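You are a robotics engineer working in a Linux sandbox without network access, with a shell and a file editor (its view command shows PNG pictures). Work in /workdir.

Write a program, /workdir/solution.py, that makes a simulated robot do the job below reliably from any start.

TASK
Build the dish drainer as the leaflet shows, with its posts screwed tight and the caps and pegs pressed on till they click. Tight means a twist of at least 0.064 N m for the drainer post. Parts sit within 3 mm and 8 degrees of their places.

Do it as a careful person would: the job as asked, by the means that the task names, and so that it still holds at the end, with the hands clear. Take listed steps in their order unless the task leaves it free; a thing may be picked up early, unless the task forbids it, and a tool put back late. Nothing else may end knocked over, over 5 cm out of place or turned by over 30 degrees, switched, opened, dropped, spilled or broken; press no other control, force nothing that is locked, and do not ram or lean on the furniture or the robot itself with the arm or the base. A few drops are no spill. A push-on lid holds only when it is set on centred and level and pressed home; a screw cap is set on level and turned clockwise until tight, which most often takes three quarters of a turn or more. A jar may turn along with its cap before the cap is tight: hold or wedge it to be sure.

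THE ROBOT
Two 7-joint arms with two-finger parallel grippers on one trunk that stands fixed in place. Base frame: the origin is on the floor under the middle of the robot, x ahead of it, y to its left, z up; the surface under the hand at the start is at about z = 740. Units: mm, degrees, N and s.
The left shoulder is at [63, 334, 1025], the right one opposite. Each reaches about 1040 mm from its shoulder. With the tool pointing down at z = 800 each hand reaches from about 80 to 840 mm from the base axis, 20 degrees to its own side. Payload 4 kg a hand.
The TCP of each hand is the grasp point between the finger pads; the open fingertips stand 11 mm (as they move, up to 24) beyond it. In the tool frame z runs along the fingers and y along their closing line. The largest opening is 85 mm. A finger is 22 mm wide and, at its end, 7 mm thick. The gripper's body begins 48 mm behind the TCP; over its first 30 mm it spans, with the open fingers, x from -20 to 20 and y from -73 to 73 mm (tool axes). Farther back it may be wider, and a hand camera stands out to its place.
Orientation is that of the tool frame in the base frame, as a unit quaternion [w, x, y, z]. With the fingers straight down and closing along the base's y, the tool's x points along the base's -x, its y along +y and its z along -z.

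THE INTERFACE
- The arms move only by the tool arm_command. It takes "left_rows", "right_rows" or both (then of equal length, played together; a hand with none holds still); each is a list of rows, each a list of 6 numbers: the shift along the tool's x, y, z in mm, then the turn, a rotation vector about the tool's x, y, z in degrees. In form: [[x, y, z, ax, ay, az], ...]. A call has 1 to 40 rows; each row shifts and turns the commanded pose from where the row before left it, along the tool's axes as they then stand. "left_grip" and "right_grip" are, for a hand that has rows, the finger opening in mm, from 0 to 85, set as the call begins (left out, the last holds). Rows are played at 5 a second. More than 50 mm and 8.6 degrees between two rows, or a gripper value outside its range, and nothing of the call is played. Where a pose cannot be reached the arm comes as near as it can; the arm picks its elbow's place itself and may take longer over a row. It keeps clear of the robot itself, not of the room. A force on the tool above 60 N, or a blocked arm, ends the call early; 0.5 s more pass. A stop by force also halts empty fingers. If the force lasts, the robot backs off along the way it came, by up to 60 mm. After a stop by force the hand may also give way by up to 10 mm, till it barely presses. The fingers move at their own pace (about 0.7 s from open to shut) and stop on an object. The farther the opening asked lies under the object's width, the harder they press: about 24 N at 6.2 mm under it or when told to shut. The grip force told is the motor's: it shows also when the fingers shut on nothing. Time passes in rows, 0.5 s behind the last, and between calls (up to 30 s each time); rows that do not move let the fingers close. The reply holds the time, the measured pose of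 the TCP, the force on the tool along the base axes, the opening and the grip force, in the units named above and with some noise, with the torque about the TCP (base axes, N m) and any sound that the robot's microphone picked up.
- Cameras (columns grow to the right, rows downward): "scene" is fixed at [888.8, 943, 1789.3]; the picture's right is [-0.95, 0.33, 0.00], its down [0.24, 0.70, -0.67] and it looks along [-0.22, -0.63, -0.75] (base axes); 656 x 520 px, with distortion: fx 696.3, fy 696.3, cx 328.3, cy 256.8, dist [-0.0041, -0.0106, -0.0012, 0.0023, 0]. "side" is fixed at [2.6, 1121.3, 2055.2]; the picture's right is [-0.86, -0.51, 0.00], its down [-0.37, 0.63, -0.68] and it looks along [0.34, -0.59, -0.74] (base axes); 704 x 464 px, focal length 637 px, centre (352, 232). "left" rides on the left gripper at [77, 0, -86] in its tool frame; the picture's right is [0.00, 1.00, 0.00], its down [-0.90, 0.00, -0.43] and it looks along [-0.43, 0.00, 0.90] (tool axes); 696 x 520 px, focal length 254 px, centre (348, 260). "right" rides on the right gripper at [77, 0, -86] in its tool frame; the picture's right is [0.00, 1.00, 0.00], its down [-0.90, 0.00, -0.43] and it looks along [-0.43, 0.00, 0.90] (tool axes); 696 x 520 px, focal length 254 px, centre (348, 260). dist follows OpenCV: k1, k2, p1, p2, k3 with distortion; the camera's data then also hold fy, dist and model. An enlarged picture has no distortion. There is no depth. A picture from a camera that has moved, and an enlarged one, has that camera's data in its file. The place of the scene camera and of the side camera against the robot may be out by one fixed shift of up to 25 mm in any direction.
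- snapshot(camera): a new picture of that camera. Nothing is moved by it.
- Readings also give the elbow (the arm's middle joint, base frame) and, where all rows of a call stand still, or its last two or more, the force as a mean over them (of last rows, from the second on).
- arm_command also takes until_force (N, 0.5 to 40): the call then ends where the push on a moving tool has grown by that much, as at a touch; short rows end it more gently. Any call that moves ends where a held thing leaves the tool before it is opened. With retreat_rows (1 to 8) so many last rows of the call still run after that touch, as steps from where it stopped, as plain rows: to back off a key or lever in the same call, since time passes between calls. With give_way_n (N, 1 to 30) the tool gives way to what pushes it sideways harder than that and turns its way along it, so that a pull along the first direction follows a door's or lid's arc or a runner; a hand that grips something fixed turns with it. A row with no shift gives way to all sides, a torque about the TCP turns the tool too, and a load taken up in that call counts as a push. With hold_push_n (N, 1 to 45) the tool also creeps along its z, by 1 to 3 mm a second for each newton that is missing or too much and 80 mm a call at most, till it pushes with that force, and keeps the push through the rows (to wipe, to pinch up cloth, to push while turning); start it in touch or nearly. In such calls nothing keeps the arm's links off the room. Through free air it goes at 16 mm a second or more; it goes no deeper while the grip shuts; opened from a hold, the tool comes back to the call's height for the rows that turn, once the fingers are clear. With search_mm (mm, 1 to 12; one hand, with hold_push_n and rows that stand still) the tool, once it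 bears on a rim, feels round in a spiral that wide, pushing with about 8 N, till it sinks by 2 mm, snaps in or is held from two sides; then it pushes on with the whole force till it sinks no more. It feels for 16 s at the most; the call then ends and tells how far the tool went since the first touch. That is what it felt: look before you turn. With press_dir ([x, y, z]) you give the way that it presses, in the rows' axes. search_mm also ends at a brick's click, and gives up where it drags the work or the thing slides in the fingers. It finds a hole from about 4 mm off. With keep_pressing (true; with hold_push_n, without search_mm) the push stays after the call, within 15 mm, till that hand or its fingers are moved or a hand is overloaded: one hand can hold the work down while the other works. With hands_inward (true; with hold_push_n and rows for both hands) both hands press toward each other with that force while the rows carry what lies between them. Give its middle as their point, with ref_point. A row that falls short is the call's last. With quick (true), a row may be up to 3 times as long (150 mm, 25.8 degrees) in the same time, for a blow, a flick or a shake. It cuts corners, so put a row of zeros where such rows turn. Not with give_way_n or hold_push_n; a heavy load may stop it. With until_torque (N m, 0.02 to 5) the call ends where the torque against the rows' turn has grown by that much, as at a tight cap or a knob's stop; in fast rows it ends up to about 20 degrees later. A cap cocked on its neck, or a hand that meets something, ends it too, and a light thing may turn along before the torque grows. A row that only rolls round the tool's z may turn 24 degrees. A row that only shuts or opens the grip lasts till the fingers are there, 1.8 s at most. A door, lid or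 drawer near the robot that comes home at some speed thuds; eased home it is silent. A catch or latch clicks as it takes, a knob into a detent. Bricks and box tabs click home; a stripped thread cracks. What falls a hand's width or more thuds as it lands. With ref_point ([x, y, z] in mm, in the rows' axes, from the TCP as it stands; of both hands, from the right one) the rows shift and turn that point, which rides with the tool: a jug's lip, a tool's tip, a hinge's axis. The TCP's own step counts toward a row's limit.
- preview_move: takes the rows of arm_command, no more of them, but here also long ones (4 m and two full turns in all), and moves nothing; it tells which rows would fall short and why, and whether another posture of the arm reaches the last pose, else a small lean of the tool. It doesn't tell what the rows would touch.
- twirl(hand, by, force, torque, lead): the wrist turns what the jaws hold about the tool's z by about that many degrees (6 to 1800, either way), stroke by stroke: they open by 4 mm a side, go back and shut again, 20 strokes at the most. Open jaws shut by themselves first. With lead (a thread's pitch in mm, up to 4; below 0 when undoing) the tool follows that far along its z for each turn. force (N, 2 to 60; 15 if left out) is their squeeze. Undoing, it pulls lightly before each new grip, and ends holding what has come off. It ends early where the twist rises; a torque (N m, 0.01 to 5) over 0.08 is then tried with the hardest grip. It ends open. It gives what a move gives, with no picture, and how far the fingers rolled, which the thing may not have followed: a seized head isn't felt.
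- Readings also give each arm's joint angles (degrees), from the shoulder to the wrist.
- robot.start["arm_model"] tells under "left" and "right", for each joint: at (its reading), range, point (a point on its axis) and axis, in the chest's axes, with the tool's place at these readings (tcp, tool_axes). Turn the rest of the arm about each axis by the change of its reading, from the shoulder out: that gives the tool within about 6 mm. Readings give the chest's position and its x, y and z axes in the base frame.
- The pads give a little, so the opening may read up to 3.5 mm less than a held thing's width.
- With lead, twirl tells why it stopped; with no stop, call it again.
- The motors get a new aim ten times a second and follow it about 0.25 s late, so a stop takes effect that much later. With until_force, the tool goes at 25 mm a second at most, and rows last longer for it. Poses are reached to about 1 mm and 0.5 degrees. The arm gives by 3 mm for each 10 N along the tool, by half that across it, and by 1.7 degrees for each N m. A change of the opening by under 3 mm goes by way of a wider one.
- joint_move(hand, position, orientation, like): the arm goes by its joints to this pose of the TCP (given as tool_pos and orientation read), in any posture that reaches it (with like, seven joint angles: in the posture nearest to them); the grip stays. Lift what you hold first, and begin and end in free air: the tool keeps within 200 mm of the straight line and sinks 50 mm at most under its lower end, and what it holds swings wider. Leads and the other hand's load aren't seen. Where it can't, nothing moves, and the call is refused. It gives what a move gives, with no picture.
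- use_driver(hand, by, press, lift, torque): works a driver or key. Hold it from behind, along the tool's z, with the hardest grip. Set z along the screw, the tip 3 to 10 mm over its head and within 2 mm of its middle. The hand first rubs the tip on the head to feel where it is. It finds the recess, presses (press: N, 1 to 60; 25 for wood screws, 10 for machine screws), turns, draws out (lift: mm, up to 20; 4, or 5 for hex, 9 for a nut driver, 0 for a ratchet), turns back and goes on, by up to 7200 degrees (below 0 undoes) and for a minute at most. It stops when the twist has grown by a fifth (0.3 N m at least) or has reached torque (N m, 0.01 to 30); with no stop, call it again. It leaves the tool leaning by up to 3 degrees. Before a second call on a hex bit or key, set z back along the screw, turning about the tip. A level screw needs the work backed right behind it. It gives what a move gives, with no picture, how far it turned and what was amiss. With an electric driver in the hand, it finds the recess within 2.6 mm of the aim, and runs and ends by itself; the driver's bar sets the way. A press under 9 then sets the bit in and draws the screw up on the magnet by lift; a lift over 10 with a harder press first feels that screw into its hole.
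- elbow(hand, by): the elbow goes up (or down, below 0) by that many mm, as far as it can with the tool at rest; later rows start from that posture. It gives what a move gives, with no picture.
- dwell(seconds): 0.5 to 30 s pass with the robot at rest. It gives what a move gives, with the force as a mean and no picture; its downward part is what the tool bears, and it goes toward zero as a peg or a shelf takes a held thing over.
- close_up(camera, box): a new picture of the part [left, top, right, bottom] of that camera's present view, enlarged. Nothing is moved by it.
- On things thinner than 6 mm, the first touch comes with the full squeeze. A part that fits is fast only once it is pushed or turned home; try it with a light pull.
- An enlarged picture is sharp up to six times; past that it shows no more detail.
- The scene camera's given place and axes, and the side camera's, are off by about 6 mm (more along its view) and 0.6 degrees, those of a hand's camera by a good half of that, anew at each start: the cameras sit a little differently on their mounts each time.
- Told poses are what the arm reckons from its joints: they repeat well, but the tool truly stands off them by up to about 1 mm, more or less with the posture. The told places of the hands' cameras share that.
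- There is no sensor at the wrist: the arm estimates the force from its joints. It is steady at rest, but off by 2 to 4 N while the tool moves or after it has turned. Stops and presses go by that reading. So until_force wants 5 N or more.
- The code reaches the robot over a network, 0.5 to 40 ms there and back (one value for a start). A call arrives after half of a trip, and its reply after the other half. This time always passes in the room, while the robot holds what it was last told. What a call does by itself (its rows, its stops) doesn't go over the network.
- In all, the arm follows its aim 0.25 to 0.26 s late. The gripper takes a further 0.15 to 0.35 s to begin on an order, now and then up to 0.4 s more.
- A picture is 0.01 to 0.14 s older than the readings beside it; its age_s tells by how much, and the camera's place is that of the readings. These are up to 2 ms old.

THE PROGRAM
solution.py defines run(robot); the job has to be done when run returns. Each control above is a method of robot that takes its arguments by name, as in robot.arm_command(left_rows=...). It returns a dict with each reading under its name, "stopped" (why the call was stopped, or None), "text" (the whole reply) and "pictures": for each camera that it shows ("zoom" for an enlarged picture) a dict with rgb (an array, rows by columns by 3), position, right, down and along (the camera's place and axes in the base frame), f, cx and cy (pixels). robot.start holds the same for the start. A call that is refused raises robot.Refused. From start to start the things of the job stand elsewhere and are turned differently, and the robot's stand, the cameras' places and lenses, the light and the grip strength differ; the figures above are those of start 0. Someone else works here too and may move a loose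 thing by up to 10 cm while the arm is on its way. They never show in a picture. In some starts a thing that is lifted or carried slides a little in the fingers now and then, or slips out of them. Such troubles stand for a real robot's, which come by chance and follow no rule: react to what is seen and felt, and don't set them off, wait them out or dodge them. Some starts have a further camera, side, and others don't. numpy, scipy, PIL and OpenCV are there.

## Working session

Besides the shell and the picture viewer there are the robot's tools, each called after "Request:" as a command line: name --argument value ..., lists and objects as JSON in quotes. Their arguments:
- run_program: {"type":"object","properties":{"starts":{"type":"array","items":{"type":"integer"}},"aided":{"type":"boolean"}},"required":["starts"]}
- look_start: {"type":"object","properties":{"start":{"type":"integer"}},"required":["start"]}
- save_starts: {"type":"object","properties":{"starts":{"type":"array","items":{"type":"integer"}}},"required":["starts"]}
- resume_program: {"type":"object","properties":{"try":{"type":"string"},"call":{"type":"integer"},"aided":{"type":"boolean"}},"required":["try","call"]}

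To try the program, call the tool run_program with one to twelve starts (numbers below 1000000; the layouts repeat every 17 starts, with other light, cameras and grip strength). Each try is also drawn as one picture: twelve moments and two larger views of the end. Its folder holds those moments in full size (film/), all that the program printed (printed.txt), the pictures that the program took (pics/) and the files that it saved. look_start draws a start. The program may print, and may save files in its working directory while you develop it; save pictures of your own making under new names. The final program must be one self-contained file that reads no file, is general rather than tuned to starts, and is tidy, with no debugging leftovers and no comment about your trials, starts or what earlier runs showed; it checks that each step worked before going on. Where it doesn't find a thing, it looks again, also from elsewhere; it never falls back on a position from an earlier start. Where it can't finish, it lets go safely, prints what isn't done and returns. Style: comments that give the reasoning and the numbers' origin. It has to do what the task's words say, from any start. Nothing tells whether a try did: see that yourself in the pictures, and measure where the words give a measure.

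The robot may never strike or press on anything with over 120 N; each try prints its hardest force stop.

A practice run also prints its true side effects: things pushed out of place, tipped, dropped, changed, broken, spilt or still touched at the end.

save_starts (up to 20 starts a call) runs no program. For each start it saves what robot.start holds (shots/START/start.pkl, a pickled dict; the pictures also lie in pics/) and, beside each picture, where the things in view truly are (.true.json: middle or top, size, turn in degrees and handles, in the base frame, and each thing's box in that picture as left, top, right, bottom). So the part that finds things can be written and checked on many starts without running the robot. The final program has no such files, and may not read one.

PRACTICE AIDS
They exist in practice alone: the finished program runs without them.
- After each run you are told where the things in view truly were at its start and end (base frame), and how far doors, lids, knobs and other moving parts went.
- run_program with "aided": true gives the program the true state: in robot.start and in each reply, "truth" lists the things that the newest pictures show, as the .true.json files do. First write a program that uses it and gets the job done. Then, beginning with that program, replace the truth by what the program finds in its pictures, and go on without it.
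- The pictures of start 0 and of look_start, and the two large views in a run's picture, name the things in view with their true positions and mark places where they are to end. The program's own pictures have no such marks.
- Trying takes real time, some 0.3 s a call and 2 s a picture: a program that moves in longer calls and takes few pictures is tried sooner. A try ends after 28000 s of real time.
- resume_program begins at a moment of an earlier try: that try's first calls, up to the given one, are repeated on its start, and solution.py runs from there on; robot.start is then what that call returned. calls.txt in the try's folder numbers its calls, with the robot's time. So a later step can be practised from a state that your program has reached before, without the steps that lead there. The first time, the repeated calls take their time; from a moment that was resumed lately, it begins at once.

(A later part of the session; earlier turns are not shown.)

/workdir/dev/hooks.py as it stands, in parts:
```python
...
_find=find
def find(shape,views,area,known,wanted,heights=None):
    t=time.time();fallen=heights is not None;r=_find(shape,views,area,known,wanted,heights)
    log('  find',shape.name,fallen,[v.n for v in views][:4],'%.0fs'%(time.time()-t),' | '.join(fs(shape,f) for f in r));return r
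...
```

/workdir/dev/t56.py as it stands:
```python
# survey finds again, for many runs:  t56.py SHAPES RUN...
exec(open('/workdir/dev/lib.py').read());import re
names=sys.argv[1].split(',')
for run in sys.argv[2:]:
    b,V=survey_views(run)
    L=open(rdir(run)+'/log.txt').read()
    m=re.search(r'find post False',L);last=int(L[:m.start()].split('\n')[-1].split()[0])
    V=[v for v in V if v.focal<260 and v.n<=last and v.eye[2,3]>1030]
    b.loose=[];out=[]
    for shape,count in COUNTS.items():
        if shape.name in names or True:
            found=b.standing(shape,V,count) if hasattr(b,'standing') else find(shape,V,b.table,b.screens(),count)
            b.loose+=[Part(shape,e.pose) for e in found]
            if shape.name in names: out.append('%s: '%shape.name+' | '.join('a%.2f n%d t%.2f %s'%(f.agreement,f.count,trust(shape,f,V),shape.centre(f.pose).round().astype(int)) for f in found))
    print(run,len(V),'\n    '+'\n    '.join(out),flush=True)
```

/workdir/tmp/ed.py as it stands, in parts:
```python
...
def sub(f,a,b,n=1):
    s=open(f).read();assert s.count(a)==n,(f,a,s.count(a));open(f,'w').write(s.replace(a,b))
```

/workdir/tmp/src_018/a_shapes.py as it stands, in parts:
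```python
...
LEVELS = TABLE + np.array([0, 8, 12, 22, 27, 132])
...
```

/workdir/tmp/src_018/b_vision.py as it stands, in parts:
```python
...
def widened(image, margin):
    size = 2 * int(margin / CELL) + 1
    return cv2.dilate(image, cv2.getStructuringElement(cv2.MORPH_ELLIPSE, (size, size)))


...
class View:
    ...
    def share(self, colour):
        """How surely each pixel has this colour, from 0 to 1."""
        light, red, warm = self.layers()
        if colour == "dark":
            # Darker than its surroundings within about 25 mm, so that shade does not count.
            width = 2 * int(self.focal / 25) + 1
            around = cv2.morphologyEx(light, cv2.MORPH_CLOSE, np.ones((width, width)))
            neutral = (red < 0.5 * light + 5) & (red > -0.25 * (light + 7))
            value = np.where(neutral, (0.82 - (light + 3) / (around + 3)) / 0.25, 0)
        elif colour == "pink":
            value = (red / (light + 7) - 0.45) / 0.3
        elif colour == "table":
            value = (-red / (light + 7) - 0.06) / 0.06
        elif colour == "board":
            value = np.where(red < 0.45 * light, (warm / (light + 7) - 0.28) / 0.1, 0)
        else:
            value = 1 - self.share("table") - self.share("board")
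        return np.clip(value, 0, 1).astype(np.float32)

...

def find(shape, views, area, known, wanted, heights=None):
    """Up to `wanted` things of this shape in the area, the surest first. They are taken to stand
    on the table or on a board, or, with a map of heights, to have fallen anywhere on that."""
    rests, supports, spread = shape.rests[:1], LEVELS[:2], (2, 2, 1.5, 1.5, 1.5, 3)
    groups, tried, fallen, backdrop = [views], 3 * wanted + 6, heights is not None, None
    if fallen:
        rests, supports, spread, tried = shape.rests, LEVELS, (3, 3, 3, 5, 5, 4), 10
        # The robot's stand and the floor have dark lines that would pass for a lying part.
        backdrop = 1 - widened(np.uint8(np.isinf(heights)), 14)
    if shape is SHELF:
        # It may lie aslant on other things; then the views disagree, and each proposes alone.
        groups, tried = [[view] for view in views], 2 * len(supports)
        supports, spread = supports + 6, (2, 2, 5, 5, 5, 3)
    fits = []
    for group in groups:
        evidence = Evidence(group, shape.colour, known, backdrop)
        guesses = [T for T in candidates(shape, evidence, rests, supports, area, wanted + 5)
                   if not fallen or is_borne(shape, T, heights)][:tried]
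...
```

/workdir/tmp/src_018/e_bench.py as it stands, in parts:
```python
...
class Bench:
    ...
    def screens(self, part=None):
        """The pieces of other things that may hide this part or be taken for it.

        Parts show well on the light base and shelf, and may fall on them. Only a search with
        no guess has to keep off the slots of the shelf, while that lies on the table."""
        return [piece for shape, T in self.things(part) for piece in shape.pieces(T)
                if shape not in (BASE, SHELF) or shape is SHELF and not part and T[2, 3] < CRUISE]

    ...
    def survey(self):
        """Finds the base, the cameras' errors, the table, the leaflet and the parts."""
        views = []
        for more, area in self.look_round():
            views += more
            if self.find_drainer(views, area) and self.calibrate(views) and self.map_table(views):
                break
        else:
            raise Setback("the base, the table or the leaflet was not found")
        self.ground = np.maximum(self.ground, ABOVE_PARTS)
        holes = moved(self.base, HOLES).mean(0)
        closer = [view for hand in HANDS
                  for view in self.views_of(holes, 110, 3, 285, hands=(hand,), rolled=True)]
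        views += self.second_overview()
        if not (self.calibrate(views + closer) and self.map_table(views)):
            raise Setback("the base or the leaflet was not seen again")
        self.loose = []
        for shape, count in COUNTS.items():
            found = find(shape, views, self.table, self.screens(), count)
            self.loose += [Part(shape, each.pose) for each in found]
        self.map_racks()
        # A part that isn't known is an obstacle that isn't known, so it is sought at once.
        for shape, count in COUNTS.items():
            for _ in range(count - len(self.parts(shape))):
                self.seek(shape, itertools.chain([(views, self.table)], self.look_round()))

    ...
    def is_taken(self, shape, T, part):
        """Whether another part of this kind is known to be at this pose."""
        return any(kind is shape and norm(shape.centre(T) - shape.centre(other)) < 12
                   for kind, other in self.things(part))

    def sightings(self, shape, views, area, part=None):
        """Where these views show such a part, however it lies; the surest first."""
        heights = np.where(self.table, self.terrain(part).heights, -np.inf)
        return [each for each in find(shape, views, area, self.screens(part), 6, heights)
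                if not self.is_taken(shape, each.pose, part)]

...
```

```bash
cd /workdir && cat tmp/ed.py && cat > tmp/e1.py <<'EOF'
exec(open('/workdir/tmp/ed.py').read())
sub(B,'''            neutral = (red < 0.5 * light + 5) & (red > -0.25 * (light + 7))
''','''            # Shade on the table is green. But blur and gloss lend a black thing some of the
            # table's green too, so the limit is never less than that of a mild shade.
            neutral = (red < 0.5 * light + 5) & (red > -0.25 * (np.maximum(light, 0.6 * around) + 7))
''')
sub(B,'''def find(shape, views, area, known, wanted, heights=None):''','''def find(shape, views, table, area, known, wanted, heights=None):''')
sub(B,'''    groups, tried, fallen, backdrop = [views], 3 * wanted + 6, heights is not None, None
    if fallen:
        rests, supports, spread, tried = shape.rests, LEVELS, (3, 3, 3, 5, 5, 4), 10
        # The robot's stand and the floor have dark lines that would pass for a lying part.
        backdrop = 1 - widened(np.uint8(np.isinf(heights)), 14)
''','''    groups, tried, fallen = [views], 3 * wanted + 6, heights is not None
    # The walls, the floor and the robot's stand have dark lines that would pass for a part.
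    backdrop = 1 - widened(1 - table, 14)
    if fallen:
        rests, supports, spread, tried = shape.rests, LEVELS, (3, 3, 3, 5, 5, 4), 10
''')
sub(E,'''find(shape, views, self.table, self.screens(), count)''','''find(shape, views, self.table, self.table, self.screens(), count)''')
sub(E,'''        return [each for each in find(shape, views, area, self.screens(part), 6, heights)
                if not self.is_taken(shape, each.pose, part)]''','''        found = find(shape, views, self.table, area, self.screens(part), 6, heights)
        return [each for each in found if not self.is_taken(shape, each.pose, part)]''')
EOF
python3 tmp/e1.py && sed -i 's/def find(shape,views,area,known,wanted,heights=None)/def find(shape,views,table,area,known,wanted,heights=None)/; s/r=_find(shape,views,area,known,wanted,heights)/r=_find(shape,views,table,area,known,wanted,heights)/' dev/hooks.py && sed -i 's/find(shape,V,b.table,b.screens(),count)/find(shape,V,b.table,b.table,b.screens(),count)/' dev/t56.py
(python3 dev/t56.py post,hoop,shelf,cup,cap,peg 018_start12 018_start13 018_start34 > tmp/o1.txt 2>&1 &
python3 dev/t56.py post,hoop,shelf,cup,cap,peg 018_start1 018_start38 018_start44 > tmp/o2.txt 2>&1; wait); cat tmp/o1.txt tmp/o2.txt
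```

```text
A,B,C,D,E,F=['/workdir/src/'+x for x in('a_shapes.py','b_vision.py','c_plan.py','d_arms.py','e_bench.py','f_job.py')]
def sub(f,a,b,n=1):
    s=open(f).read();assert s.count(a)==n,(f,a,s.count(a));open(f,'w').write(s.replace(a,b))
018_start12 14 
    post: a0.84 n194 t0.99 [575 312 812] | a0.85 n170 t0.99 [575 257 812] | a0.84 n119 t0.97 [575 422 812] | a0.78 n130 t0.91 [575 367 812]
    hoop: a0.88 n510 t1.07 [455 298 788] | a0.88 n407 t1.04 [455 382 788] | a0.86 n411 t1.02 [455 340 788] | a0.87 n376 t1.03 [455 424 788] | a0.82 n397 t0.98 [455 256 789]
    shelf: a0.90 n1197 t1.05 [ 460 -268  768]
    cup: a0.70 n188 t0.80 [ 730 -417  784]
    cap: a0.88 n65 t1.05 [293 418 753] | a0.85 n55 t0.99 [540 388 760] | a0.70 n71 t0.84 [692 289 752] | a0.80 n46 t0.94 [325 515 753]
    peg: a0.91 n192 t1.08 [308 -78 777] | a0.90 n140 t1.05 [ 632 -248  777]
018_start13 14 
    post: a0.79 n214 t0.96 [626 262 812] | a0.74 n179 t0.93 [626 206 813] | a0.70 n200 t0.88 [626 317 813] | a0.72 n155 t0.88 [626 372 812]
    hoop: a0.86 n506 t1.07 [506 289 787] | a0.87 n458 t1.06 [506 247 787] | a0.86 n464 t1.04 [506 205 787] | a0.88 n429 t1.07 [506 331 787] | a0.88 n371 t1.07 [506 373 787]
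    shelf: a0.94 n1059 t1.08 [ 494 -284  767]
    cup: a0.77 n239 t0.90 [ 465 -481  785]
    cap: a0.79 n101 t1.05 [331  98 752] | a0.90 n71 t1.06 [357 -21 751] | a0.76 n80 t0.97 [371 212 759] | a0.75 n43 t0.87 [549 478 752]
    peg: a0.89 n151 t1.03 [ 683 -324  776] | a0.80 n126 t0.95 [ 319 -201  776]
018_start34 14 
    post: a0.83 n242 t0.98 [723 258 812] | a0.81 n243 t0.97 [723 313 812] | a0.83 n189 t0.97 [723 368 812] | a0.83 n158 t0.98 [723 423 811]
    hoop: a0.85 n553 t1.05 [604 299 788] | a0.84 n455 t1.01 [604 257 786] | a0.83 n392 t1.00 [603 341 788] | a0.81 n289 t0.94 [603 425 788] | a0.77 n306 t0.93 [603 383 788]
    shelf: a0.89 n683 t0.96 [ 779 -267  757]
    cup: a0.74 n303 t0.92 [ 406 -243  783]
    cap: a0.83 n85 t1.02 [437 242 752] | a0.76 n79 t0.95 [638 224 757] | a0.80 n66 t1.01 [465 450 760] | a0.78 n46 t0.92 [639 500 753]
    peg: a0.88 n125 t1.03 [ 460 -406  776] | a0.87 n90 t0.98 [ 602 -493  775]
018_start1 14 
    post: a0.77 n182 t0.92 [625 313 813] | a0.76 n152 t0.90 [625 258 812] | a0.77 n135 t0.89 [625 423 813] | a0.72 n142 t0.85 [625 368 813]
    hoop: a0.88 n425 t1.04 [505 298 788] | a0.88 n388 t1.03 [505 340 788] | a0.82 n386 t0.97 [505 256 788] | a0.89 n324 t1.03 [505 383 788] | a0.87 n298 t1.00 [505 424 788]
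    shelf: a0.92 n1277 t1.08 [ 464 -239  766]
    cup: a0.84 n234 t0.98 [ 402 -439  783]
    cap: a0.83 n88 t1.02 [351 188 752] | a0.80 n59 t0.97 [346 408 753] | a0.66 n29 t0.78 [541 494 750] | a0.49 n23 t0.53 [787 361 752]
    peg: a0.86 n103 t1.00 [ 623 -408  775] | a0.85 n103 t0.95 [ 663 -210  777]
018_start38 14 
    post: a0.88 n151 t1.02 [525 324 813] | a0.77 n172 t0.92 [525 158 813] | a0.83 n144 t0.97 [525 269 813] | a0.83 n134 t0.95 [525 214 812]
    hoop: a0.86 n522 t1.04 [405 157 787] | a0.86 n504 t1.04 [405 199 788] | a0.90 n419 t1.07 [405 283 788] | a0.88 n437 t1.05 [405 241 788] | a0.91 n374 t1.06 [405 325 788]
    shelf: a0.94 n1057 t1.08 [ 387 -345  767]
    cup: a0.82 n162 t0.91 [ 529 -487  790]
    cap: a0.81 n73 t0.98 [576 271 753] | a0.74 n76 t0.93 [312 196 759] | a0.75 n47 t0.91 [329 397 753] | a0.60 n60 t0.78 [245 108 751]
    peg: a0.92 n170 t1.09 [ 641 -310  775] | a0.73 n99 t0.86 [ 240 -351  776]
018_start44 14 
    post: a0.70 n205 t0.87 [675 272 812] | a0.67 n182 t0.84 [675 217 812] | a0.65 n152 t0.80 [675 107 812] | a0.50 n119 t0.65 [675 162 812]
    hoop: a0.87 n448 t1.05 [555 273 787] | a0.84 n409 t1.01 [555 231 787] | a0.84 n383 t1.00 [555 147 788] | a0.81 n410 t0.99 [555 189 788] | a0.83 n368 t0.98 [555 106 788]
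    shelf: a0.88 n301 t0.93 [ 681 -542  760]
    cup: a0.75 n255 t0.90 [ 404 -412  783]
    cap: a0.89 n75 t1.04 [442  -3 752] | a0.87 n73 t1.03 [661 403 751] | a0.88 n62 t1.03 [566 394 751] | a0.65 n67 t0.76 [709 161 759]
    peg: a0.82 n149 t0.99 [ 409 -208  776] | a0.86 n81 t0.93 [ 784 -386  776]
```

```bash
cd /workdir && cat runs/018_start44/printed.txt; grep -n "PRINT\|====\|  > \|find " runs/018_start44/log.txt | sed -n '/install post/,$p' | cut -c1-230 | head -120
```

```text
Setback: the right hand stopped in row 18 (right hand): the held thing left the tool; the commanded pose is now the measured one.
Setback: the post did not stay as it was set down.
Setback: the fingers can't get at the post.
Setback: the fingers can't get at the post.
Setback: the post did not stay as it was set down.
Setback: the fingers can't get at the post.
Setback: the post did not stay as it was set down.
Setback: the post did not stay as it was set down.
Setback: the fingers can't get at the post.
Setback: the fingers can't get at the post.
Not done: post 4, shelf 1, cap 1, cap 2, cap 3, cap 4, peg 1, peg 2, cup 1, making sure of the clicks.
end t 1097 real 1802 calls 721
391: 250  304.5 ==== install post 5 real 613
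399: 256  310.1   > examine True post c[675.2 106.7 811.3] lean 0 yaw -52 
400: 256  310.1   > sits install False [399.7 -10.8   0. ] 
401: 256  310.1   > plan ('left', np.float64(4.3), True, '[672.3 105.5 857.7] y-157 t[  8. -18.]', '[ -0.8  -3.  110.4] [-131.9 -101.2  -23.3]', 20) 0s
431: 278  337.0   > sits insert True [1.2 2.9 0.1] 
478: 320  428.5   > sits confirm True [1.9 0.  0.8] 
479: 320  428.5 ==== install post 6 real 819
487: 326  435.6   > examine True post c[675.2 162.5 810.9] lean 0 yaw 41 
488: 326  435.6   > sits install False [421.5 -11.4   0. ] 
489: 326  435.6   > plan ('right', np.float64(6.2), True, '[672.9 160.5 857.3] y-139 t[ 13. -15.]', '[ -3.1  -0.  110.4] [177.3  -0.   31.3]', 20) 0s
503: 338  454.2 PRINT Setback: the right hand stopped in row 18 (right hand): the held thing left the tool; the commanded pose is now the measured one.
504: 338  454.2 ==== install post 6 real 851
516: 349  466.6   find post True [343, 346, 349] 7s a0.65 n101 c[ 733.3 -150.   760.8] lean 90 | a0.63 n99 c[ 731.5 -127.4  760.9] lean 88 | a0.56 n90 c[ 730.3 -110.   760.7] lean 89 | a0.56 n85 c[ 730.5 -116.2  741. ] lean 89 | a
524: 355  477.9   find post True [352, 355] 4s a0.72 n139 c[ 731.7 -138.7  759.5] lean 90 | a0.70 n128 c[ 732.9 -154.7  759.6] lean 90 | a0.68 n134 c[ 730.4 -120.8  759.5] lean 90 | a0.70 n125 c[ 729.3 -106.1  740.8] lean 92 | a0.
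525: 355  477.9   > examine True post c[ 731.7 -138.7  759.5] lean 90 yaw -86 
533: 361  486.9   > examine True post c[ 731.7 -138.1  760.3] lean 90 yaw 94 
534: 361  486.9   > sits install False [183.8   1.8  89.9] 
535: 361  486.9   > plan None 1s
536: 361  486.9   > plan_push ('right', '[725.6 -56.3 781.4] y-176 t[  1. -20.]', array([  11.1, -149.6,    0. ])) 
552: 375  509.8   find post True [372, 375] 4s a0.56 n41 c[ 737.3 -203.2  794.2] lean 178 | a0.47 n48 c[ 725.7 -277.3  829.5] lean 167
553: 375  509.8   > examine False post c[ 742.7 -286.9  759.7] lean 90 yaw 94 
554: 375  509.8 PRINT Setback: the post did not stay as it was set down.
555: 375  509.8 ==== install post 6 real 935
563: 381  519.9   find post True [378, 381] 4s a0.49 n51 c[ 724.2 -275.8  834.1] lean 167 | a0.49 n41 c[ 727.4 -269.4  819.2] lean 14
564: 381  519.9   > examine False post c[ 742.7 -286.9  759.7] lean 90 yaw 94 
575: 391  534.0   find post True [385, 388, 391] 7s a0.72 n89 c[ 731.  -122.4  761.9] lean 90 | a0.67 n88 c[ 733.3 -153.2  761.6] lean 91 | a0.63 n90 c[ 732.4 -129.2  744.3] lean 88 | a0.61 n94 c[ 733.7 -144.4  744. ] lean 88 | a0
583: 397  544.2   > examine True post c[ 731.6 -135.2  755.8] lean 86 yaw 94 
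592: 403  550.7   > examine True post c[ 731.8 -134.9  747. ] lean 90 yaw 94 
593: 403  550.7   > sits install False [187.  -11.4  90. ] 
594: 403  550.7   > plan None 1s
595: 403  550.7   > plan_push None 
596: 403  550.7 PRINT Setback: the fingers can't get at the post.
597: 403  550.7 ==== install post 6 real 993
605: 409  558.0   > examine True post c[ 731.7 -134.5  751.9] lean 86 yaw 94 
613: 415  565.8   > examine True post c[ 731.7 -134.3  752.6] lean 85 yaw 94 
614: 415  565.8   > sits install False [187.4 -11.4  85. ] 
615: 415  565.8   > plan None 1s
616: 415  565.8   > plan_push None 
617: 415  565.8 PRINT Setback: the fingers can't get at the post.
618: 415  565.8 ==== install post 6 real 1013
627: 421  574.5   > examine True post c[ 732.  -134.3  747. ] lean 90 yaw 94 
635: 427  581.4   > examine True post c[675.  217.2 811.2] lean 0 yaw 70 
636: 427  581.4   > sits install False [476. -11.   0.] 
637: 427  581.4   > plan ('right', np.float64(8.4), True, '[671.  215.3 857. ] y-155 t[ 13. -27.]', '[ -3.2   3.2 109.8] [151.2 -62.6  40.5]', 20) 1s
685: 452  618.2   > sits insert True [1.1 4.4 1.4] 
728: 491  708.3   > sits confirm True [ 0.6 -0.3  0.5] 
729: 491  708.3 ==== install post 7 real 1243
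737: 497  716.2   > examine True post c[675.2 271.8 811.8] lean 0 yaw -56 
738: 497  716.2   > sits install False [468.4 -10.5   0. ] 
739: 497  716.2   > plan ('left', np.float64(2.7), True, '[673.9 270.9 858.6] y-146 t[ 6. -8.]', '[  0.   -1.6 110.8] [-122.  -122.   -10.7]', 20) 0s
786: 521  751.2   > sits insert True [0.7 2.9 0.3] 
827: 558  842.8   > sits confirm True [ 0.7 -0.8  0. ] 
828: 558  842.8 ==== install post 8 real 1452
839: 567  855.4   find post True [564, 567] 4s a0.78 n133 c[ 733.3 -133.6  759.4] lean 90 | a0.71 n144 c[ 732.1 -117.   740.8] lean 93 | a0.70 n141 c[ 733.8 -137.7  741.6] lean 88 | a0.69 n130 c[ 735.  -155.1  743.2] lean 87 | a0.
840: 567  855.4   > examine True post c[ 733.3 -133.6  759.4] lean 90 yaw 95 
841: 567  855.4   > sits install False [48.8  1.4 90. ] 
842: 567  855.4   > plan None 1s
843: 567  855.4   > plan_push ('right', '[727.1 -53.6 780.5] y-175 t[  2. -20.]', array([  7.9, -99.7,   0. ])) 
861: 583  881.6   find post True [579, 583] 3s a0.70 n83 c[ 671.6 -273.1  754.9] lean 90 | a0.46 n53 c[ 736.7 -159.   812. ] lean 14
862: 583  881.6   > examine False post c[ 741.4 -233.9  759.4] lean 90 yaw 95 
863: 583  881.6 PRINT Setback: the post did not stay as it was set down.
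864: 583  881.6 ==== install post 8 real 1504
872: 589  889.7   find post True [586, 589] 3s a0.80 n39 c[ 716.8 -267.8  784.6] lean 170 | a0.57 n64 c[ 739.  -179.4  814.7] lean 15 | a0.77 n33 c[ 715.3 -264.1  813.7] lean 8 | a0.54 n54 c[ 693.2 -285.   741. ] lean 90 | a0.43 n
873: 589  889.7   > examine True post c[ 716.8 -267.8  803.5] lean 170 yaw -70 
881: 595  899.6   > examine True post c[ 714.  -258.6  804. ] lean 179 yaw -77 
882: 595  899.6   > sits install False [ 96.5 110.  178.8] 
883: 595  899.6   > plan None 1s
884: 595  899.6   > plan_push None 
885: 595  899.6 PRINT Setback: the fingers can't get at the post.
886: 595  899.6 ==== install post 8 real 1529
894: 601  905.2   find post True [598, 601] 3s a0.50 n64 c[ 723.6 -222.5  763. ] lean 93 | a0.50 n51 c[ 718.7 -191.7  831.6] lean 24 | a0.54 n28 c[ 723.4 -256.7  779.9] lean 164
895: 601  905.2   > examine False post c[ 714.  -258.6  804. ] lean 179 yaw -77 
905: 610  918.2   find post True [604, 607, 610] 5s a0.74 n142 c[ 733.7 -134.2  745.5] lean 90 | a0.69 n133 c[ 732.3 -116.4  745.5] lean 90 | a0.57 n107 c[ 729.6 -198.5  760. ] lean 91 | a0.56 n108 c[ 735.4 -149.8  742.8] lean 93 
913: 616  931.2   find post True [613, 616] 4s a0.76 n139 c[ 734.4 -147.6  759.2] lean 90 | a0.72 n151 c[ 731.9 -117.9  741.3] lean 93 | a0.71 n152 c[ 733.1 -133.   742.1] lean 87 | a0.61 n114 c[ 735.6 -165.9  744.1] lean 87 | a0.
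914: 616  931.2   > examine True post c[ 733.  -129.7  759.2] lean 90 yaw 95 
922: 622  941.9   find post True [619, 622] 4s a0.75 n137 c[ 732.  -119.3  759.5] lean 90 | a0.76 n130 c[ 734.5 -150.7  759.6] lean 90 | a0.72 n141 c[ 731.8 -116.8  741.7] lean 94 | a0.69 n132 c[ 734.  -145.8  742.9] lean 86 | a0.
923: 622  941.9   > examine True post c[ 733.4 -137.2  759.6] lean 90 yaw 95 
924: 622  941.9   > sits install False [90.5  1.4 89.9] 
925: 622  941.9   > plan None 1s
926: 622  941.9   > plan_push ('right', '[730.9 -55.2 779.9] y-175 t[  1. -10.]', array([  2. , -24.9,   0. ])) 
942: 636  963.8   > examine True post c[ 733.7 -141.3  757.6] lean 90 yaw 95 
943: 636  963.8   > plan None 1s
944: 636  963.8   > plan_push ('right', '[727.5 -61.3 778.7] y-175 t[  2. -20.]', array([  7.9, -99.7,   0. ])) 
960: 650  987.1   find post True [647, 650] 5s a0.57 n48 c[ 739.7 -201.3  789.7] lean 47 | a0.49 n40 c[ 738.1 -184.2  781.7] lean 140 | a0.40 n53 c[ 730.9 -181.4  758.6] lean 84 | a0.43 n46 c[ 729.1 -160.9  757.8] lean 81
961: 650  987.1   > examine False post c[ 741.9 -241.   758. ] lean 90 yaw 95 
962: 650  987.1 PRINT Setback: the post did not stay as it was set down.
963: 650  987.1 ==== install post 8 real 1651
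971: 656  995.4   find post True [653, 656] 3s a0.67 n71 c[ 736.9 -174.3  757. ] lean 88 | a0.55 n96 c[ 739.9 -217.5  784.2] lean 55 | a0.63 n59 c[ 739.1 -198.6  793.8] lean 126 | a0.43 n61 c[ 731.5 -203.3  765.9] lean 90 | a0.50 
972: 656  995.4   > examine True post c[ 736.9 -174.3  757. ] lean 88 yaw 94 
980: 662 1005.9   find post True [659, 662] 3s a0.77 n137 c[ 736.4 -169.8  757.7] lean 90 | a0.71 n119 c[ 733.7 -134.9  754.2] lean 92 | a0.72 n115 c[ 735.5 -155.   754. ] lean 83 | a0.68 n86 c[ 735.  -150.6  777.1] lean 62 | a0.5
981: 662 1005.9   > examine True post c[ 736.4 -169.8  757.7] lean 90 yaw 94 
982: 662 1005.9   > sits install False [60.8 -0.8 89.6] 
983: 662 1005.9   > plan None 1s
984: 662 1005.9   > plan_push ('right', '[734.  -87.7 777.7] y-176 t[  1. -10.]', array([  2. , -24.9,   0. ])) 
1001: 677 1027.5   find post True [673, 677] 3s a0.59 n107 c[ 737.9 -181.3  755.8] lean 82 | a0.56 n90 c[ 740.7 -152.9  740.6] lean 83 | a0.46 n86 c[ 728.6 -161.1  752.4] lean 91 | a0.45 n79 c[ 731.7 -200.6  752.9] lean 91 | a0.46
1002: 677 1027.5   > examine False post c[ 738.4 -194.3  757.8] lean 90 yaw 94 
1003: 677 1027.5 PRINT Setback: the post did not stay as it was set down.
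1004: 677 1027.5 ==== install post 8 real 1706
1012: 683 1036.3   find post True [680, 683] 4s a0.66 n132 c[ 738.2 -151.9  747.3] lean 88 | a0.70 n107 c[ 737.5 -184.   777.8] lean 130 | a0.56 n118 c[ 735.5 -159.1  766.8] lean 78 | a0.45 n91 c[ 729.7 -174.9  752.8] lean 91 | a0
1013: 683 1036.3   > examine False post c[ 738.4 -194.3  757.8] lean 90 yaw 94 
1024: 693 1052.3   find post True [687, 690, 693] 4s a0.68 n89 c[ 736.1 -163.4  758. ] lean 90 | a0.63 n86 c[ 734.6 -144.6  758.1] lean 91 | a0.63 n83 c[ 737.4 -179.7  757.8] lean 90 | a0.63 n60 c[661.1 -66.3 755.1] lean 90 | a0.5
1032: 699 1061.2   find post True [696, 699] 3s a0.89 n167 c[ 739.5 -160.   743.6] lean 93 | a0.87 n161 c[ 737.8 -142.7  745. ] lean 88 | a0.57 n101 c[ 737.4 -172.6  754.1] lean 82 | a0.50 n86 c[ 729.9 -169.4  777.4] lean 94 | a0.
1034: 699 1061.2   > examine True post c[ 739.5 -160.   749.5] lean 93 yaw -85 
1042: 705 1069.9   find post True [702, 705] 3s a0.70 n137 c[ 736.1 -173.7  746.8] lean 90 | a0.62 n113 c[ 734.3 -146.   760.1] lean 90 | a0.57 n120 c[ 735.2 -143.   743.3] lean 94 | a0.67 n81 c[ 749.6 -157.3  731.2] lean 87 | a0.
1044: 705 1069.9   > examine True post c[ 736.  -174.   746.9] lean 90 yaw 97 
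1045: 705 1069.9   > sits install False [ 56.7 -11.1  90. ] 
1046: 705 1069.9   > plan None 1s
1047: 705 1069.9   > plan_push None 
1048: 705 1069.9 PRINT Setback: the fingers can't get at the post.
1049: 705 1069.9 ==== install post 8 real 1767
1057: 711 1078.2   find post True [708, 711] 2s a0.67 n140 c[ 735.1 -157.9  746.2] lean 88 | a0.66 n142 c[ 736.1 -173.3  746. ] lean 89 | a0.57 n129 c[ 728.1 -148.3  757.2] lean 89 | a0.63 n98 c[ 750.1 -156.6  737.7] lean 102 | a0
1059: 711 1078.2   > examine True post c[ 735.  -161.2  746.8] lean 90 yaw 97 
1067: 717 1086.9   find post True [714, 717] 3s a0.72 n136 c[ 738.7 -159.   752.3] lean 91 | a0.66 n142 c[ 733.4 -140.   746.7] lean 92 | a0.67 n127 c[ 736.5 -179.6  747. ] lean 90 | a0.56 n124 c[ 726.  -125.6  757.6] lean 92 | a0
1068: 717 1086.9   > examine True post c[ 738.7 -159.   752.3] lean 91 yaw -85 
1069: 717 1086.9   > sits install False [71.2 -4.3 91.2] 
1070: 717 1086.9   > plan None 1s
1071: 717 1086.9   > plan_push None 
1072: 717 1086.9 PRINT Setback: the fingers can't get at the post.
1077: 721 1096.6 PRINT Not done: post 4, shelf 1, cap 1, cap 2, cap 3, cap 4, peg 1, peg 2, cup 1, making sure of the clicks.
1078: 721 1096.6 PRINT end t 1097 real 1802 calls 721
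```

```bash
cd /workdir && cat src/c_plan.py
```

```text
# ---------------------------------------------------------------------------- reach

# From the robot's arm model: shoulders, upper arm, forearm, and from the wrist to the TCP.
SIDE, OTHER = {"left": 1, "right": -1}, {"left": "right", "right": "left"}
SHOULDER = {hand: np.array([60, 330 * SIDE[hand], 1025.0]) for hand in HANDS}
UPPER_ARM, FOREARM, WRIST = 420.8, 314.4, 309.5
LONGEST = UPPER_ARM + FOREARM - 13
DOWN = pose(turn=(0, 180, 0))
PARKED = {hand: pose((350, 450 * SIDE[hand], 1020)) @ spin(180) @ DOWN for hand in HANDS}
# The spot on the table that both hands reach best.
MIDDLE = np.array([450, 0])
# The hands' middle lines keep this far apart, as each one's camera stands out 100 mm.
ARM_GAP = 215
Posture = namedtuple("Posture", "reach twist bend roll")


def wrist_of(tools):
    return tools[..., :3, 3] - WRIST * tools[..., :3, 2]


def posture(hand, tools):
    """The wrist's distance from the shoulder, and joints 5, 6 and 7, with the elbow up."""
    arm = wrist_of(tools) - SHOULDER[hand]
    reach = norm(arm)
    corner = (FOREARM ** 2 + reach ** 2 - UPPER_ARM ** 2) / (2 * FOREARM * reach)
    slope = np.degrees(np.arccos(arm[..., 2] / reach) + np.arccos(np.clip(corner, -1, 1)))
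    forearm = (spin(np.degrees(np.arctan2(arm[..., 1], arm[..., 0])))
               @ pose(turn=np.multiply.outer(slope, (0, 1, 0))))
    M = np.swapaxes(forearm[..., :3, :3], -1, -2) @ tools[..., :3, :3]
    return Posture(reach, np.degrees(np.arctan2(M[..., 1, 2], M[..., 0, 2])),
                   np.degrees(np.arccos(np.clip(M[..., 2, 2], -1, 1))),
                   SIDE[hand] * np.degrees(np.arctan2(-M[..., 2, 1], M[..., 2, 0])))


def high_elbow(hand, tools):
    """Where the elbow is when it stands as high as it can."""
    arm = wrist_of(tools) - SHOULDER[hand]
    reach = norm(arm)[..., None]
    along = np.minimum((UPPER_ARM ** 2 - FOREARM ** 2 + reach ** 2) / (2 * reach), UPPER_ARM)
    across = UP - arm * arm[..., 2:] / reach ** 2
    return (SHOULDER[hand] + along * arm / reach
            + np.sqrt(UPPER_ARM ** 2 - along ** 2) * across / norm(across)[..., None])


def arm_gap(hand, tools, other_tool):
    """For each pose, the distance between the middle lines of the two arms.

    An upper arm has no camera and swings less than the rest, so it may come 50 mm nearer."""
    def line(side, poses):
        joints = poses[..., :3, 3], wrist_of(poses), high_elbow(side, poses), SHOULDER[side]
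        return np.stack([a + (b - a) * t for a, b in zip(joints, joints[1:])
                         for t in (0, 0.25, 0.5, 0.75)], -2)
    gaps = cdist(line(hand, tools).reshape(-1, 3), line(OTHER[hand], other_tool))
    slim = 50 * (np.arange(12) > 8)
    return (gaps.reshape(len(tools), 12, 12) + slim + slim[:, None]).min((1, 2))


def strain(hand, tools, slack=0):
    """A cost for these poses, roughly in seconds.

    It is infinite where a joint nears its end, where the other arm stands when parked, and
    where the hand lies so flat that the forearm comes down to the things on the table.
    `slack` widens these limits, in mm or degrees."""
    reach, twist, bend, roll = posture(hand, tools)
    tilt = 180 - lean_of(tools)
    excess = np.max([300 - reach, reach - LONGEST, np.abs(twist) - 95, 18 - bend, bend - 112,
                     np.abs(roll) - 160, 150 - wrist_of(tools)[:, 0], tilt - 57,
                     ARM_GAP - arm_gap(hand, tools, PARKED[OTHER[hand]])], 0)
    cost = (np.maximum(reach - 690, 0) / 10 + np.maximum(np.abs(roll) - 90, 0) / 25
            + (tilt / 20) ** 2)
    return np.where(excess < slack, cost, np.inf)


def effort(hand, start, tools):
    """Roughly the seconds that the way from one pose to others takes."""
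    return (norm(tools[..., :3, 3] - start[..., :3, 3]) / 300
            + np.abs(posture(hand, tools).roll - posture(hand, start).roll) / 70)


def tilt_and_yaw(tool):
    axis = np.cross(-UP, tool[:3, 2])
    tilt = axis / (norm(axis) + 1e-9) * (180 - lean_of(tool))
    return tilt, yaw_of(pose(turn=-tilt) @ tool @ DOWN)


def way_between(hand, start, goal, roll):
    """Poses from start to goal, turning the way round that keeps joint 7 in its range.

    The wrist goes in a straight line, so it stays in reach. `roll` is joint 7's reading.
    """
    (tilt, yaw), (end_tilt, end_yaw) = tilt_and_yaw(start), tilt_and_yaw(goal)
    ways = []
    for turn in wrapped(end_yaw - yaw) + np.array([0, 360, -360]):
        steps = max(norm(goal[:3, 3] - start[:3, 3]) / 8, abs(turn) / 3, norm(end_tilt - tilt) / 2)
        t = np.linspace(0, 1, int(steps) + 2)[:, None]
        way = pose(turn=tilt + t * (end_tilt - tilt)) @ spin(yaw + t[:, 0] * turn) @ DOWN
        way[:, :3, 3] = (1 - t) * wrist_of(start) + t * wrist_of(goal) + WRIST * way[:, :3, 2]
        # With the wrist nearly straight, joints 5 and 7 swing fast, but their sum does not.
        _, twists, _, rolls = posture(hand, way)
        rolls = np.unwrap(rolls + SIDE[hand] * twists, period=360) - SIDE[hand] * twists
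        last = rolls[-1] + 360 * round((roll - rolls[0]) / 360)
        ways.append((max(abs(last), 170), len(ways), way))
    return min(ways)[2]


# ---------------------------------------------------------------------------- room

def surface_points(pieces, spacing):
    points = []
    for piece in pieces:
        for corners in piece[ConvexHull(piece).simplices]:
            n = int(norm(corners - np.roll(corners, 1, 0)).max() / spacing * 1.5) + 1
            shares = [(i, j, n - i - j) for i in range(n + 1) for j in range(n + 1 - i)]
            points.append(np.array(shares) / n @ corners)
    points = np.concatenate(pieces + points)
    return points[np.unique(np.rint(points / spacing), axis=0, return_index=True)[1]]


@functools.lru_cache(None)
def gripper_points(opening):
    fingers, body = gripper_pieces(opening)
    return surface_points(fingers, 4), surface_points(body + CAMERA_PIECES, 14)


@functools.lru_cache(None)
def shape_points(shape):
    return surface_points(shape.solids, 5)


def draw_heights(heights, shape, T):
    """Raises the height map to the top of this thing, 1 mm wider all round."""
    for piece, faces in zip(shape.solids, shape.faces):
        world = moved(T, piece)
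        (i0, i1), (j0, j1) = cell_of([world.min(0) - CELL, world.max(0) + CELL])
        x, y = np.meshgrid(np.arange(i0, i1 + 1), np.arange(j0, j1 + 1), indexing="ij")
        normals = faces[:, :3] @ T[:3, :3].T
        offsets = faces[:, 3] - normals @ T[:3, 3] - norm(normals[:, :2])
        upward = np.where(np.abs(normals[:, 2]) < 1e-4, 1e-4, normals[:, 2])
        levels = -((np.dstack([x, y]) * CELL + CORNER) @ normals[:, :2].T + offsets) / upward
        top = np.minimum(levels[..., upward > 0].min(2), world[:, 2].max())
        inside = top >= levels[..., upward < 0].max(2) - 0.5
        patch = heights[i0:i1 + 1, j0:j1 + 1]
        patch[inside] = np.maximum(patch, top)[inside]


class Terrain:
    """How high things stand on the table. All moves near things are vertical, so a pose
    that lies above this map can also be reached from above."""

    def __init__(self, ground, things):
        self.heights = ground.copy()
        for shape, T in things:
            draw_heights(self.heights, shape, T)
        self.maps = {0: self.heights}

    def clearance(self, poses, points, margin=0):
        """How far the points stay above all that stands within the margin of them."""
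        if margin not in self.maps:
            self.maps[margin] = widened(self.heights, margin)
        world = moved(poses, points)
        return (world[..., 2] - self.maps[margin][cell_of(world)]).min(-1)

    def hand_clearance(self, tools, opening, margin=0):
        """The same for a hand; its body is known less well than its fingers and gets 8 mm more."""
        fingers, body = gripper_points(round(opening))
        return np.minimum(self.clearance(tools, fingers, margin),
                          self.clearance(tools, body, margin + 8) - 4)


def detour(hand, way, load, traps):
    """The way, bent so that the load passes over the traps as little as it can.

    The bend is a sum of five waves, found by ever finer random draws."""
    hazard = 0.1 + cv2.GaussianBlur(widened(traps.astype(np.float32), 14), (0, 0), 20 / CELL)
    orders = np.arange(1, 6)
    waves = np.sin(np.pi * np.outer(np.linspace(0, 1, len(way)), orders)) / orders
    track = moved(way, load[np.linspace(0, len(load) - 1, 12).astype(int)])
    best, draw = 0, np.random.default_rng(0).normal(size=(250, 5, 3)) * (1, 1, 0)
    draw[0] = 0
    for spread in (80, 50, 30, 15):
        trials = best + spread * draw
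        shifts = waves @ trials
        lengths = norm(np.diff(way[:, :3, 3] + shifts, axis=1))
        risks = hazard[cell_of(track + shifts[:, :, None])].mean(2)[:, 1:]
        tools = (pose(shifts[:, ::5]) @ way[::5]).reshape(-1, 4, 4)
        strained = np.isinf(strain(hand, tools, 3)).reshape(len(trials), -1)
        best = trials[np.argmin((lengths * risks).sum(1) + 100 * strained.sum(1))]
    return pose(waves @ best) @ way


def flight(hand, way, terrain, opening, load):
    """The way, with the hand 18 mm or more above the terrain. It is drawn inward where it grazes
    a wall, and where the height takes it out of reach.

    An empty hand flies over one hill. A load, given by its points in the tool frame, keeps low
    so as to land softly if it slips, but high enough to fall clear of the fingers."""
    way, planned = way.copy(), way[:, 2, 3].copy()
    for _ in range(12):
        walled = terrain.hand_clearance(way, opening, 18) < -WALL / 2
        if not walled.any():
            break
        way[walled, :2, 3] += 0.02 * (MIDDLE - way[walled, :2, 3])
    for _ in range(3):
        lack = 18 - terrain.hand_clearance(way, opening, 14)
        if load is None:
            z = np.maximum(way[:, 2, 3] + lack, planned)
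            z = np.minimum(np.maximum.accumulate(z), np.maximum.accumulate(z[::-1])[::-1])
        else:
            tips = moved(way, [(0, 0, finger_reach(opening))])[:, 0, 2]
            fall = np.clip(moved(way, load)[..., 2].max(1) - tips + 4, 24, 45)
            z = way[:, 2, 3] + np.maximum(lack, fall - terrain.clearance(way, load, 14))
            z[[0, -1]] = np.maximum(z, planned)[[0, -1]]
            z = grey_closing(maximum_filter1d(z, 5), 9)
        way[:, 2, 3] = z
        arm = wrist_of(way) - SHOULDER[hand]
        level = np.sqrt(np.maximum((LONGEST + 3) ** 2 - arm[:, 2] ** 2, 300 ** 2))
        way[:, :2, 3] -= arm[:, :2] * np.maximum(1 - level / norm(arm[:, :2]), 0)[:, None]
    return way


# ---------------------------------------------------------------------------- grips

Grip = namedtuple("Grip", "tool width cost")
Grasp = namedtuple("Grasp", "least hand grip gap starts costs")
Move = namedtuple("Move", "cost hand grip gap pick goal")
ROUND, EITHER_WAY = np.arange(0, 360, 15.0), np.array([0, 180.0])
SLANTS = (0, 10, -10, 20, -20, 30, -30, 40, -40)
CROSSWISE = (35, -35, 45, -45, 55, -55, 70, -70, 90, -90, 135, -135)


def grip(point, width, depth, slant=0, offset=0, facing=0, cost=0):
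    """The tool's pose on a part. The fingertips go `depth` beyond the point, which lies
    `offset` from the pads' middle; the tool slants about its closing line."""
    tool = (pose(point) @ spin(facing) @ pose(turn=(0, slant, 0)) @ DOWN
            @ pose((-offset, 0, depth - finger_reach(width))))
    return Grip(tool, width, cost)


def corner_grips(points, width, depths, offsets=(0, -3, 3, -6, 6), facings=(0,)):
    """Grips for a part that lies on its side, where only a corner of the pads has room."""
    return [grip(point, width, depth, slant, offset, facing, 8 - depth / 2 + abs(offset) / 4)
            for point in points for depth in depths for slant in CROSSWISE
            for offset in offsets for facing in facings]


def gap_grips(length, depths):
    """Grips from end to end, or aslant of that, which get a short lying part out of a gap."""
    lying = pose((0, 0, length / 2), (0, 90, 0))
    return [Grip(lying @ spin(90 + skew) @ grip((0, 0, 0), length, depth).tool, length,
                 12 - depth / 2 + abs(skew) / 5)
            for depth in depths for skew in (0, 22, -22, 45, -45, 68, -68)]


def corner_drop(slant):
    """How much lower than its middle a slanted fingertip reaches."""
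    return 11 * abs(np.sin(np.radians(slant)))


# For each kind: its grips, and the turns about its z that leave it the same.
GRIPS = {
    HOOP: ([grip((0, 0, 78.5), 6, 14, slant) for slant in SLANTS]
           + corner_grips([(45, 0, 52)], 6, (8, 2), (0, -9, 9), (90, -90)), EITHER_WAY),
    POST: ([grip((0, 0, 102), 14, 15, slant) for slant in SLANTS]
           + corner_grips([(0, 0, 80)], 14, (5.5, 2)), ROUND),
    SHELF: ([grip((62.5, 0, 22), 3, 15.5 - corner_drop(slant), slant, 0, facing)
             for slant in SLANTS[:7] for facing in (90, -90)], EITHER_WAY),
    CAP: ([grip((0, 0, 10), 19, depth - corner_drop(slant), slant, cost=7 - depth)
           for slant in SLANTS for depth in (7, 4)]
          + corner_grips([(0, 0, 10), (0, 0, 13)], 19, (7, 5, 3)) + gap_grips(21.5, (7, 4)), ROUND),
    PEG: ([grip((0, 0, 48), 12, 15, slant) for slant in SLANTS]
          + corner_grips([(0, 0, 38)], 12, (5.5, 2)), ROUND),
    CUP: ([grip((0, 0, 76), 54, 9 - corner_drop(slant) / 2, slant) for slant in SLANTS]
          + [grip((0, 0, 48), 52, 12, slant, cost=4) for slant in CROSSWISE], ROUND),
}


def rod_grips(spots, width, depths, turns=ROUND):
    """For each depth, a stack of grips at any slant round these spots, whose z is a rod's axis."""
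    slants = pose(turn=[(0, side * slant, 0) for side in (-1, 1) for slant in range(10, 180, 20)])
    return [Grip(combined(spots, spin(turns), slants, grip((0, 0, 0), width, depth).tool), width,
                 8 - depth / 2) for depth in depths]


def stacked(shape):
    grips, turns = GRIPS[shape]
    return [each._replace(tool=spin(turns) @ each.tool) for each in grips]


# Grips that need only lift a part out from where it has fallen, each a stack of poses.
RESCUE_GRIPS = {
    HOOP: rod_grips(np.r_[pose([(x, 0, z) for x in (-45, 45) for z in range(8, 65, 14)]),
                          pose([(x, 0, 78.5) for x in range(-26, 27, 13)], (0, 90, 0))],
                    6, (10, 5, 2.8, 1.5)),
    POST: rod_grips(pose(on_axis(*range(12, 101, 11))), 14, (12, 6, 3, 1.5)),
    SHELF: rod_grips(pose(block((-62.5, 62.5), range(-50, 51, 25), (22,)), (90, 0, 0)),
                     3, (12, 7), np.array([90, -90])),
    CAP: (stacked(CAP) + rod_grips(pose(on_axis(10)), 19, (8, 5, 3, 1.5))
          + rod_grips(pose(on_axis(10.8), (0, 90, 0)), 21.5, (7, 4, 2))),
    PEG: rod_grips(pose(on_axis(26, 35, 44, 53, 62)), 12, (12, 6, 3, 1.5)),
    CUP: stacked(CUP) + rod_grips(pose(on_axis(25, 40, 76)), 53, (14, 7)),
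}
# How much wider than the part the fingers open to take it, each with its cost (the narrow gap is
# for where room is short), and to let it go.
TAKE_GAPS, LEAVE_GAP = {20: 0, 8: 3}, 14
# Limits for the slope of the fingers' closing line, as sines: 17, 33 and 55 degrees.
LEVEL, SLOPING, STEEP = 0.3, 0.55, 0.82


def upright_frame(shape, T):
    """For a round part, the same pose with its y axis level: the fingers close along it."""
    if len(GRIPS[shape][1]) == 2:
        return T
    return T @ spin(np.degrees(np.arctan2(T[2, 1], T[2, 0])))


def pose_costs(hand, tools, width, gap, rise, terrain, floor, slack, askew):
    """The cost of holding a part at these poses and of rising from there; infinite if it can't.

    `floor` is the least room that the fingertips need under them, and `askew` the sine of the
    steepest slope of their closing line."""
    slope = np.abs(tools[:, 2, 1])
    cost = np.where((slope < askew) & (tools[:, 2, 2] < -0.5), 20 * slope ** 2, np.inf)
    able = np.isfinite(cost)
    if able.any():
        cost[able] += sum(strain(hand, raised(tools[able], z), slack) for z in (0, rise)) / 2
    for opening in (min(width + gap, 85), width):
        able = np.isfinite(cost)
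        if able.any():
            room = terrain.hand_clearance(tools[able], opening)
            snug = terrain.hand_clearance(tools[able], opening, 4) < floor
            cost[able] += np.where(room < floor - slack, np.inf, 2.0 * snug)
    return cost


def place_costs(hand, places, width, terrain, entry, slack=0):
    """`entry` is how deep the part goes into its seat, or 0 on the table. A part in a seat
    may be let go before it is home, so there the fingers may lack some room."""
    floor, askew = (-3, LEVEL) if entry else (0.5, STEEP)
    rise = max(entry + 25, 40)
    return pose_costs(hand, places, width, LEAVE_GAP, rise, terrain, floor, slack, askew)


def plan_place(hand, tool, shape, held, width, goals, terrain, entry):
    """The best pose of the tool that brings a held part to one of the goals, or None.

    The part never sits in the fingers quite as planned, so the limits are a little wider."""
    places = np.concatenate([goal @ spin(GRIPS[shape][1]) for goal in goals]) @ inverse(held)
    costs = place_costs(hand, places, width, terrain, entry, 3) + 3 * effort(hand, tool, places)
    return places[costs.argmin()] if np.isfinite(costs.min()) else None


def pick_costs(hand, picks, width, gap, terrain, failed, askew):
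    """The fingertips may just touch the table. Poses like those that have failed cost more."""
    costs = TAKE_GAPS[gap] + pose_costs(hand, picks, width, gap, 70, terrain, -0.1, 0, askew)
    for old in failed:
        distance, angle = apart(picks, old.pick)
        costs += 6 * (old.hand == hand) * (distance < 15) * (angle < 18)
    return costs


def grasps(shape, start, terrain, failed=()):
    """The ways to take a part at this pose, those by the surest grips first.

    Each holds the tool's poses round the part, and their costs."""
    grips, turns = GRIPS[shape]
    starts = upright_frame(shape, start) @ spin(turns)
    options = [(each.cost + TAKE_GAPS[gap], each, gap) for each in grips for gap in TAKE_GAPS]
    for (least, each, gap), hand in itertools.product(sorted(options, key=lambda o: o[0]), HANDS):
        picks = starts @ each.tool
        askew = SLOPING if shape in (HOOP, SHELF) else LEVEL
        costs = each.cost + pick_costs(hand, picks, each.width, gap, terrain, failed, askew)
        if np.isfinite(costs.min()):
            yield Grasp(least, hand, each, gap, starts, costs)


def plan_move(shape, options, goal, terrain, tools, entry):
    """The cheapest of these grasps that also sets the part on the goal, or None.

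    `tools` are the hands' present poses."""
    best = None
    for least, hand, each, gap, starts, costs in options:
        if best and least > best.cost:
            break
        picks, places = starts @ each.tool, goal @ spin(GRIPS[shape][1]) @ each.tool
        onward = (place_costs(hand, places, each.width, terrain, entry)
                  + effort(hand, picks[:, None], places))
        costs = costs + effort(hand, tools[hand], picks) + onward.min(1)
        if costs.min() < (best.cost if best else np.inf):
            best = Move(costs.min(), hand, each, gap, picks[costs.argmin()], goal)
    return best


def plan_rescue(shape, start, terrain, failed):
    """A move with no goal, by the best grasp there is on a part that lies awkwardly, or None."""
    best = None
    for each, gap, hand in itertools.product(RESCUE_GRIPS[shape], TAKE_GAPS, HANDS):
        picks = upright_frame(shape, start) @ each.tool
        # A part that is held far from its middle may swing round between the pads.
        tips = moved(picks, [(0, 0, finger_reach(each.width))])[:, 0]
        costs = (each.cost + norm(tips - shape.centre(start)) / 20
                 + pick_costs(hand, picks, each.width, gap, terrain, failed, STEEP))
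        if costs.min() < (best.cost if best else np.inf):
            best = Move(costs.min(), hand, each, gap, picks[costs.argmin()], None)
    return best


# Shut fingers with their tips 2 mm off the ground, behind a point that is to go along x.
PUSHERS = combined(pose([(-18, y, 2) for y in (0, 4, -4, 8, -8)]), spin(np.arange(0, 360, 90)),
                   np.array([grip(UP * corner_drop(slant), 0, 0, slant).tool for slant in SLANTS]))


def best_push(shape, start, terrain, crowded, table):
    """For a part that lies too close by a wall for any grip: the hand, its pose and the shift
    of the push that gains the part most room, or None. Only `crowded` has the part in it."""
    points, cores = moved(start, shape_points(shape)), moved(start, shape.cores)
    floor = points[:, 2].min()
    room = np.minimum(distance_to(terrain.heights > floor + 4), distance_to(1 - table) - 50)
    # A finger needs 30 mm beside the part's middle line, the hand's body three times as much.
    room = np.minimum(np.minimum(room, distance_to(terrain.heights > floor + 60) / 3), 30)
    best, heading = (-np.inf, None), np.degrees(np.arctan2(*start[1::-1, 2]))
    for length, yaw, hand in itertools.product((25, 50, 100, 150), heading + ROUND, HANDS):
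        ahead = spin(yaw)[:3, 0]
        shifts = pose(np.outer(np.arange(0, length + 1, 6.25), ahead))
        gain = room[cell_of(cores + length * ahead)].max() - length / 25
        if gain > best[0] and terrain.clearance(shifts, cores).min() > 2:
            rear = points[points @ ahead < (points @ ahead).min() + 3].mean(0)
            tools = pose((*rear[:2], floor)) @ spin(yaw) @ PUSHERS
            costs = (strain(hand, tools) + strain(hand, shifts[-1] @ tools)
                     + np.arange(len(tools)) / 100)
            for ground, shift in [(crowded, shifts[0])] + [(terrain, each) for each in shifts[::2]]:
                able = np.isfinite(costs)
                blocked = ground.hand_clearance(shift @ tools[able], 0) < 0
                costs[able] += np.where(blocked, np.inf, 0)
            if gain - costs.min() / 4 > best[0]:
                best = (gain - costs.min() / 4, (hand, tools[costs.argmin()], shifts[-1]))
    return best[1]


def plan_stroke(post, terrain, first_hand):
    """The hand, and its poses 10 degrees apart, for the best clockwise stroke on a post.

    Where no hand reaches the post from straight above, a slanted one goes round like a crank."""
    best = (0, None, None)
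    for hand, each in itertools.product(HANDS, GRIPS[POST][0][:len(SLANTS)]):
        tools = post @ spin(-10.0 * np.arange(36)) @ each.tool
        costs = strain(hand, tools)
        able = np.isfinite(costs) & (terrain.hand_clearance(tools, 14 + LEAVE_GAP, 6) > 5)
        slant = 180 - lean_of(tools[0])
        for first, count in itertools.product(range(36), range(5, 24)):
            steps = (first + np.arange(count)) % 36
            if able[steps].all() and np.abs(np.diff(posture(hand, tools[steps]).roll)).max() < 40:
                worth = (count * (3 if slant < 3 else 1) * (1.2 if hand == first_hand else 1)
                         / (1 + 0.1 * costs[steps].max()))
                if worth > best[0]:
                    best = (worth, hand, tools[steps])
    return best[1:]


def viewpoints(hand, target, distance):
    """Tool poses that show the target clear of the fingers, and their lines of sight."""
    tilts = pose(turn=[(0, 0, 0), (0, 18, 0), (0, -18, 0), (18, 0, 0), (-18, 0, 0),
                       (0, 36, 0), (0, -36, 0), (36, 0, 0), (-36, 0, 0)])
    rays = np.array([(-x, y, 1) for x in (0, 0.35, 0.75) for y in (0, -0.35, 0.35)
                     if x < 0.7 or y == 0])
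    tools = (spin(ROUND)[:, None] @ DOWN @ tilts).reshape(-1, 4, 4)
    sights = moved(tools, rays / norm(rays)[:, None])
    places = target - distance * sights - moved(tools, [CAMERA[:3, 3]])
    tools = (pose(places) @ tools[:, None]).reshape(-1, 4, 4)
    able = np.isfinite(strain(hand, tools))
    return tools[able], sights.reshape(-1, 3)[able]
```

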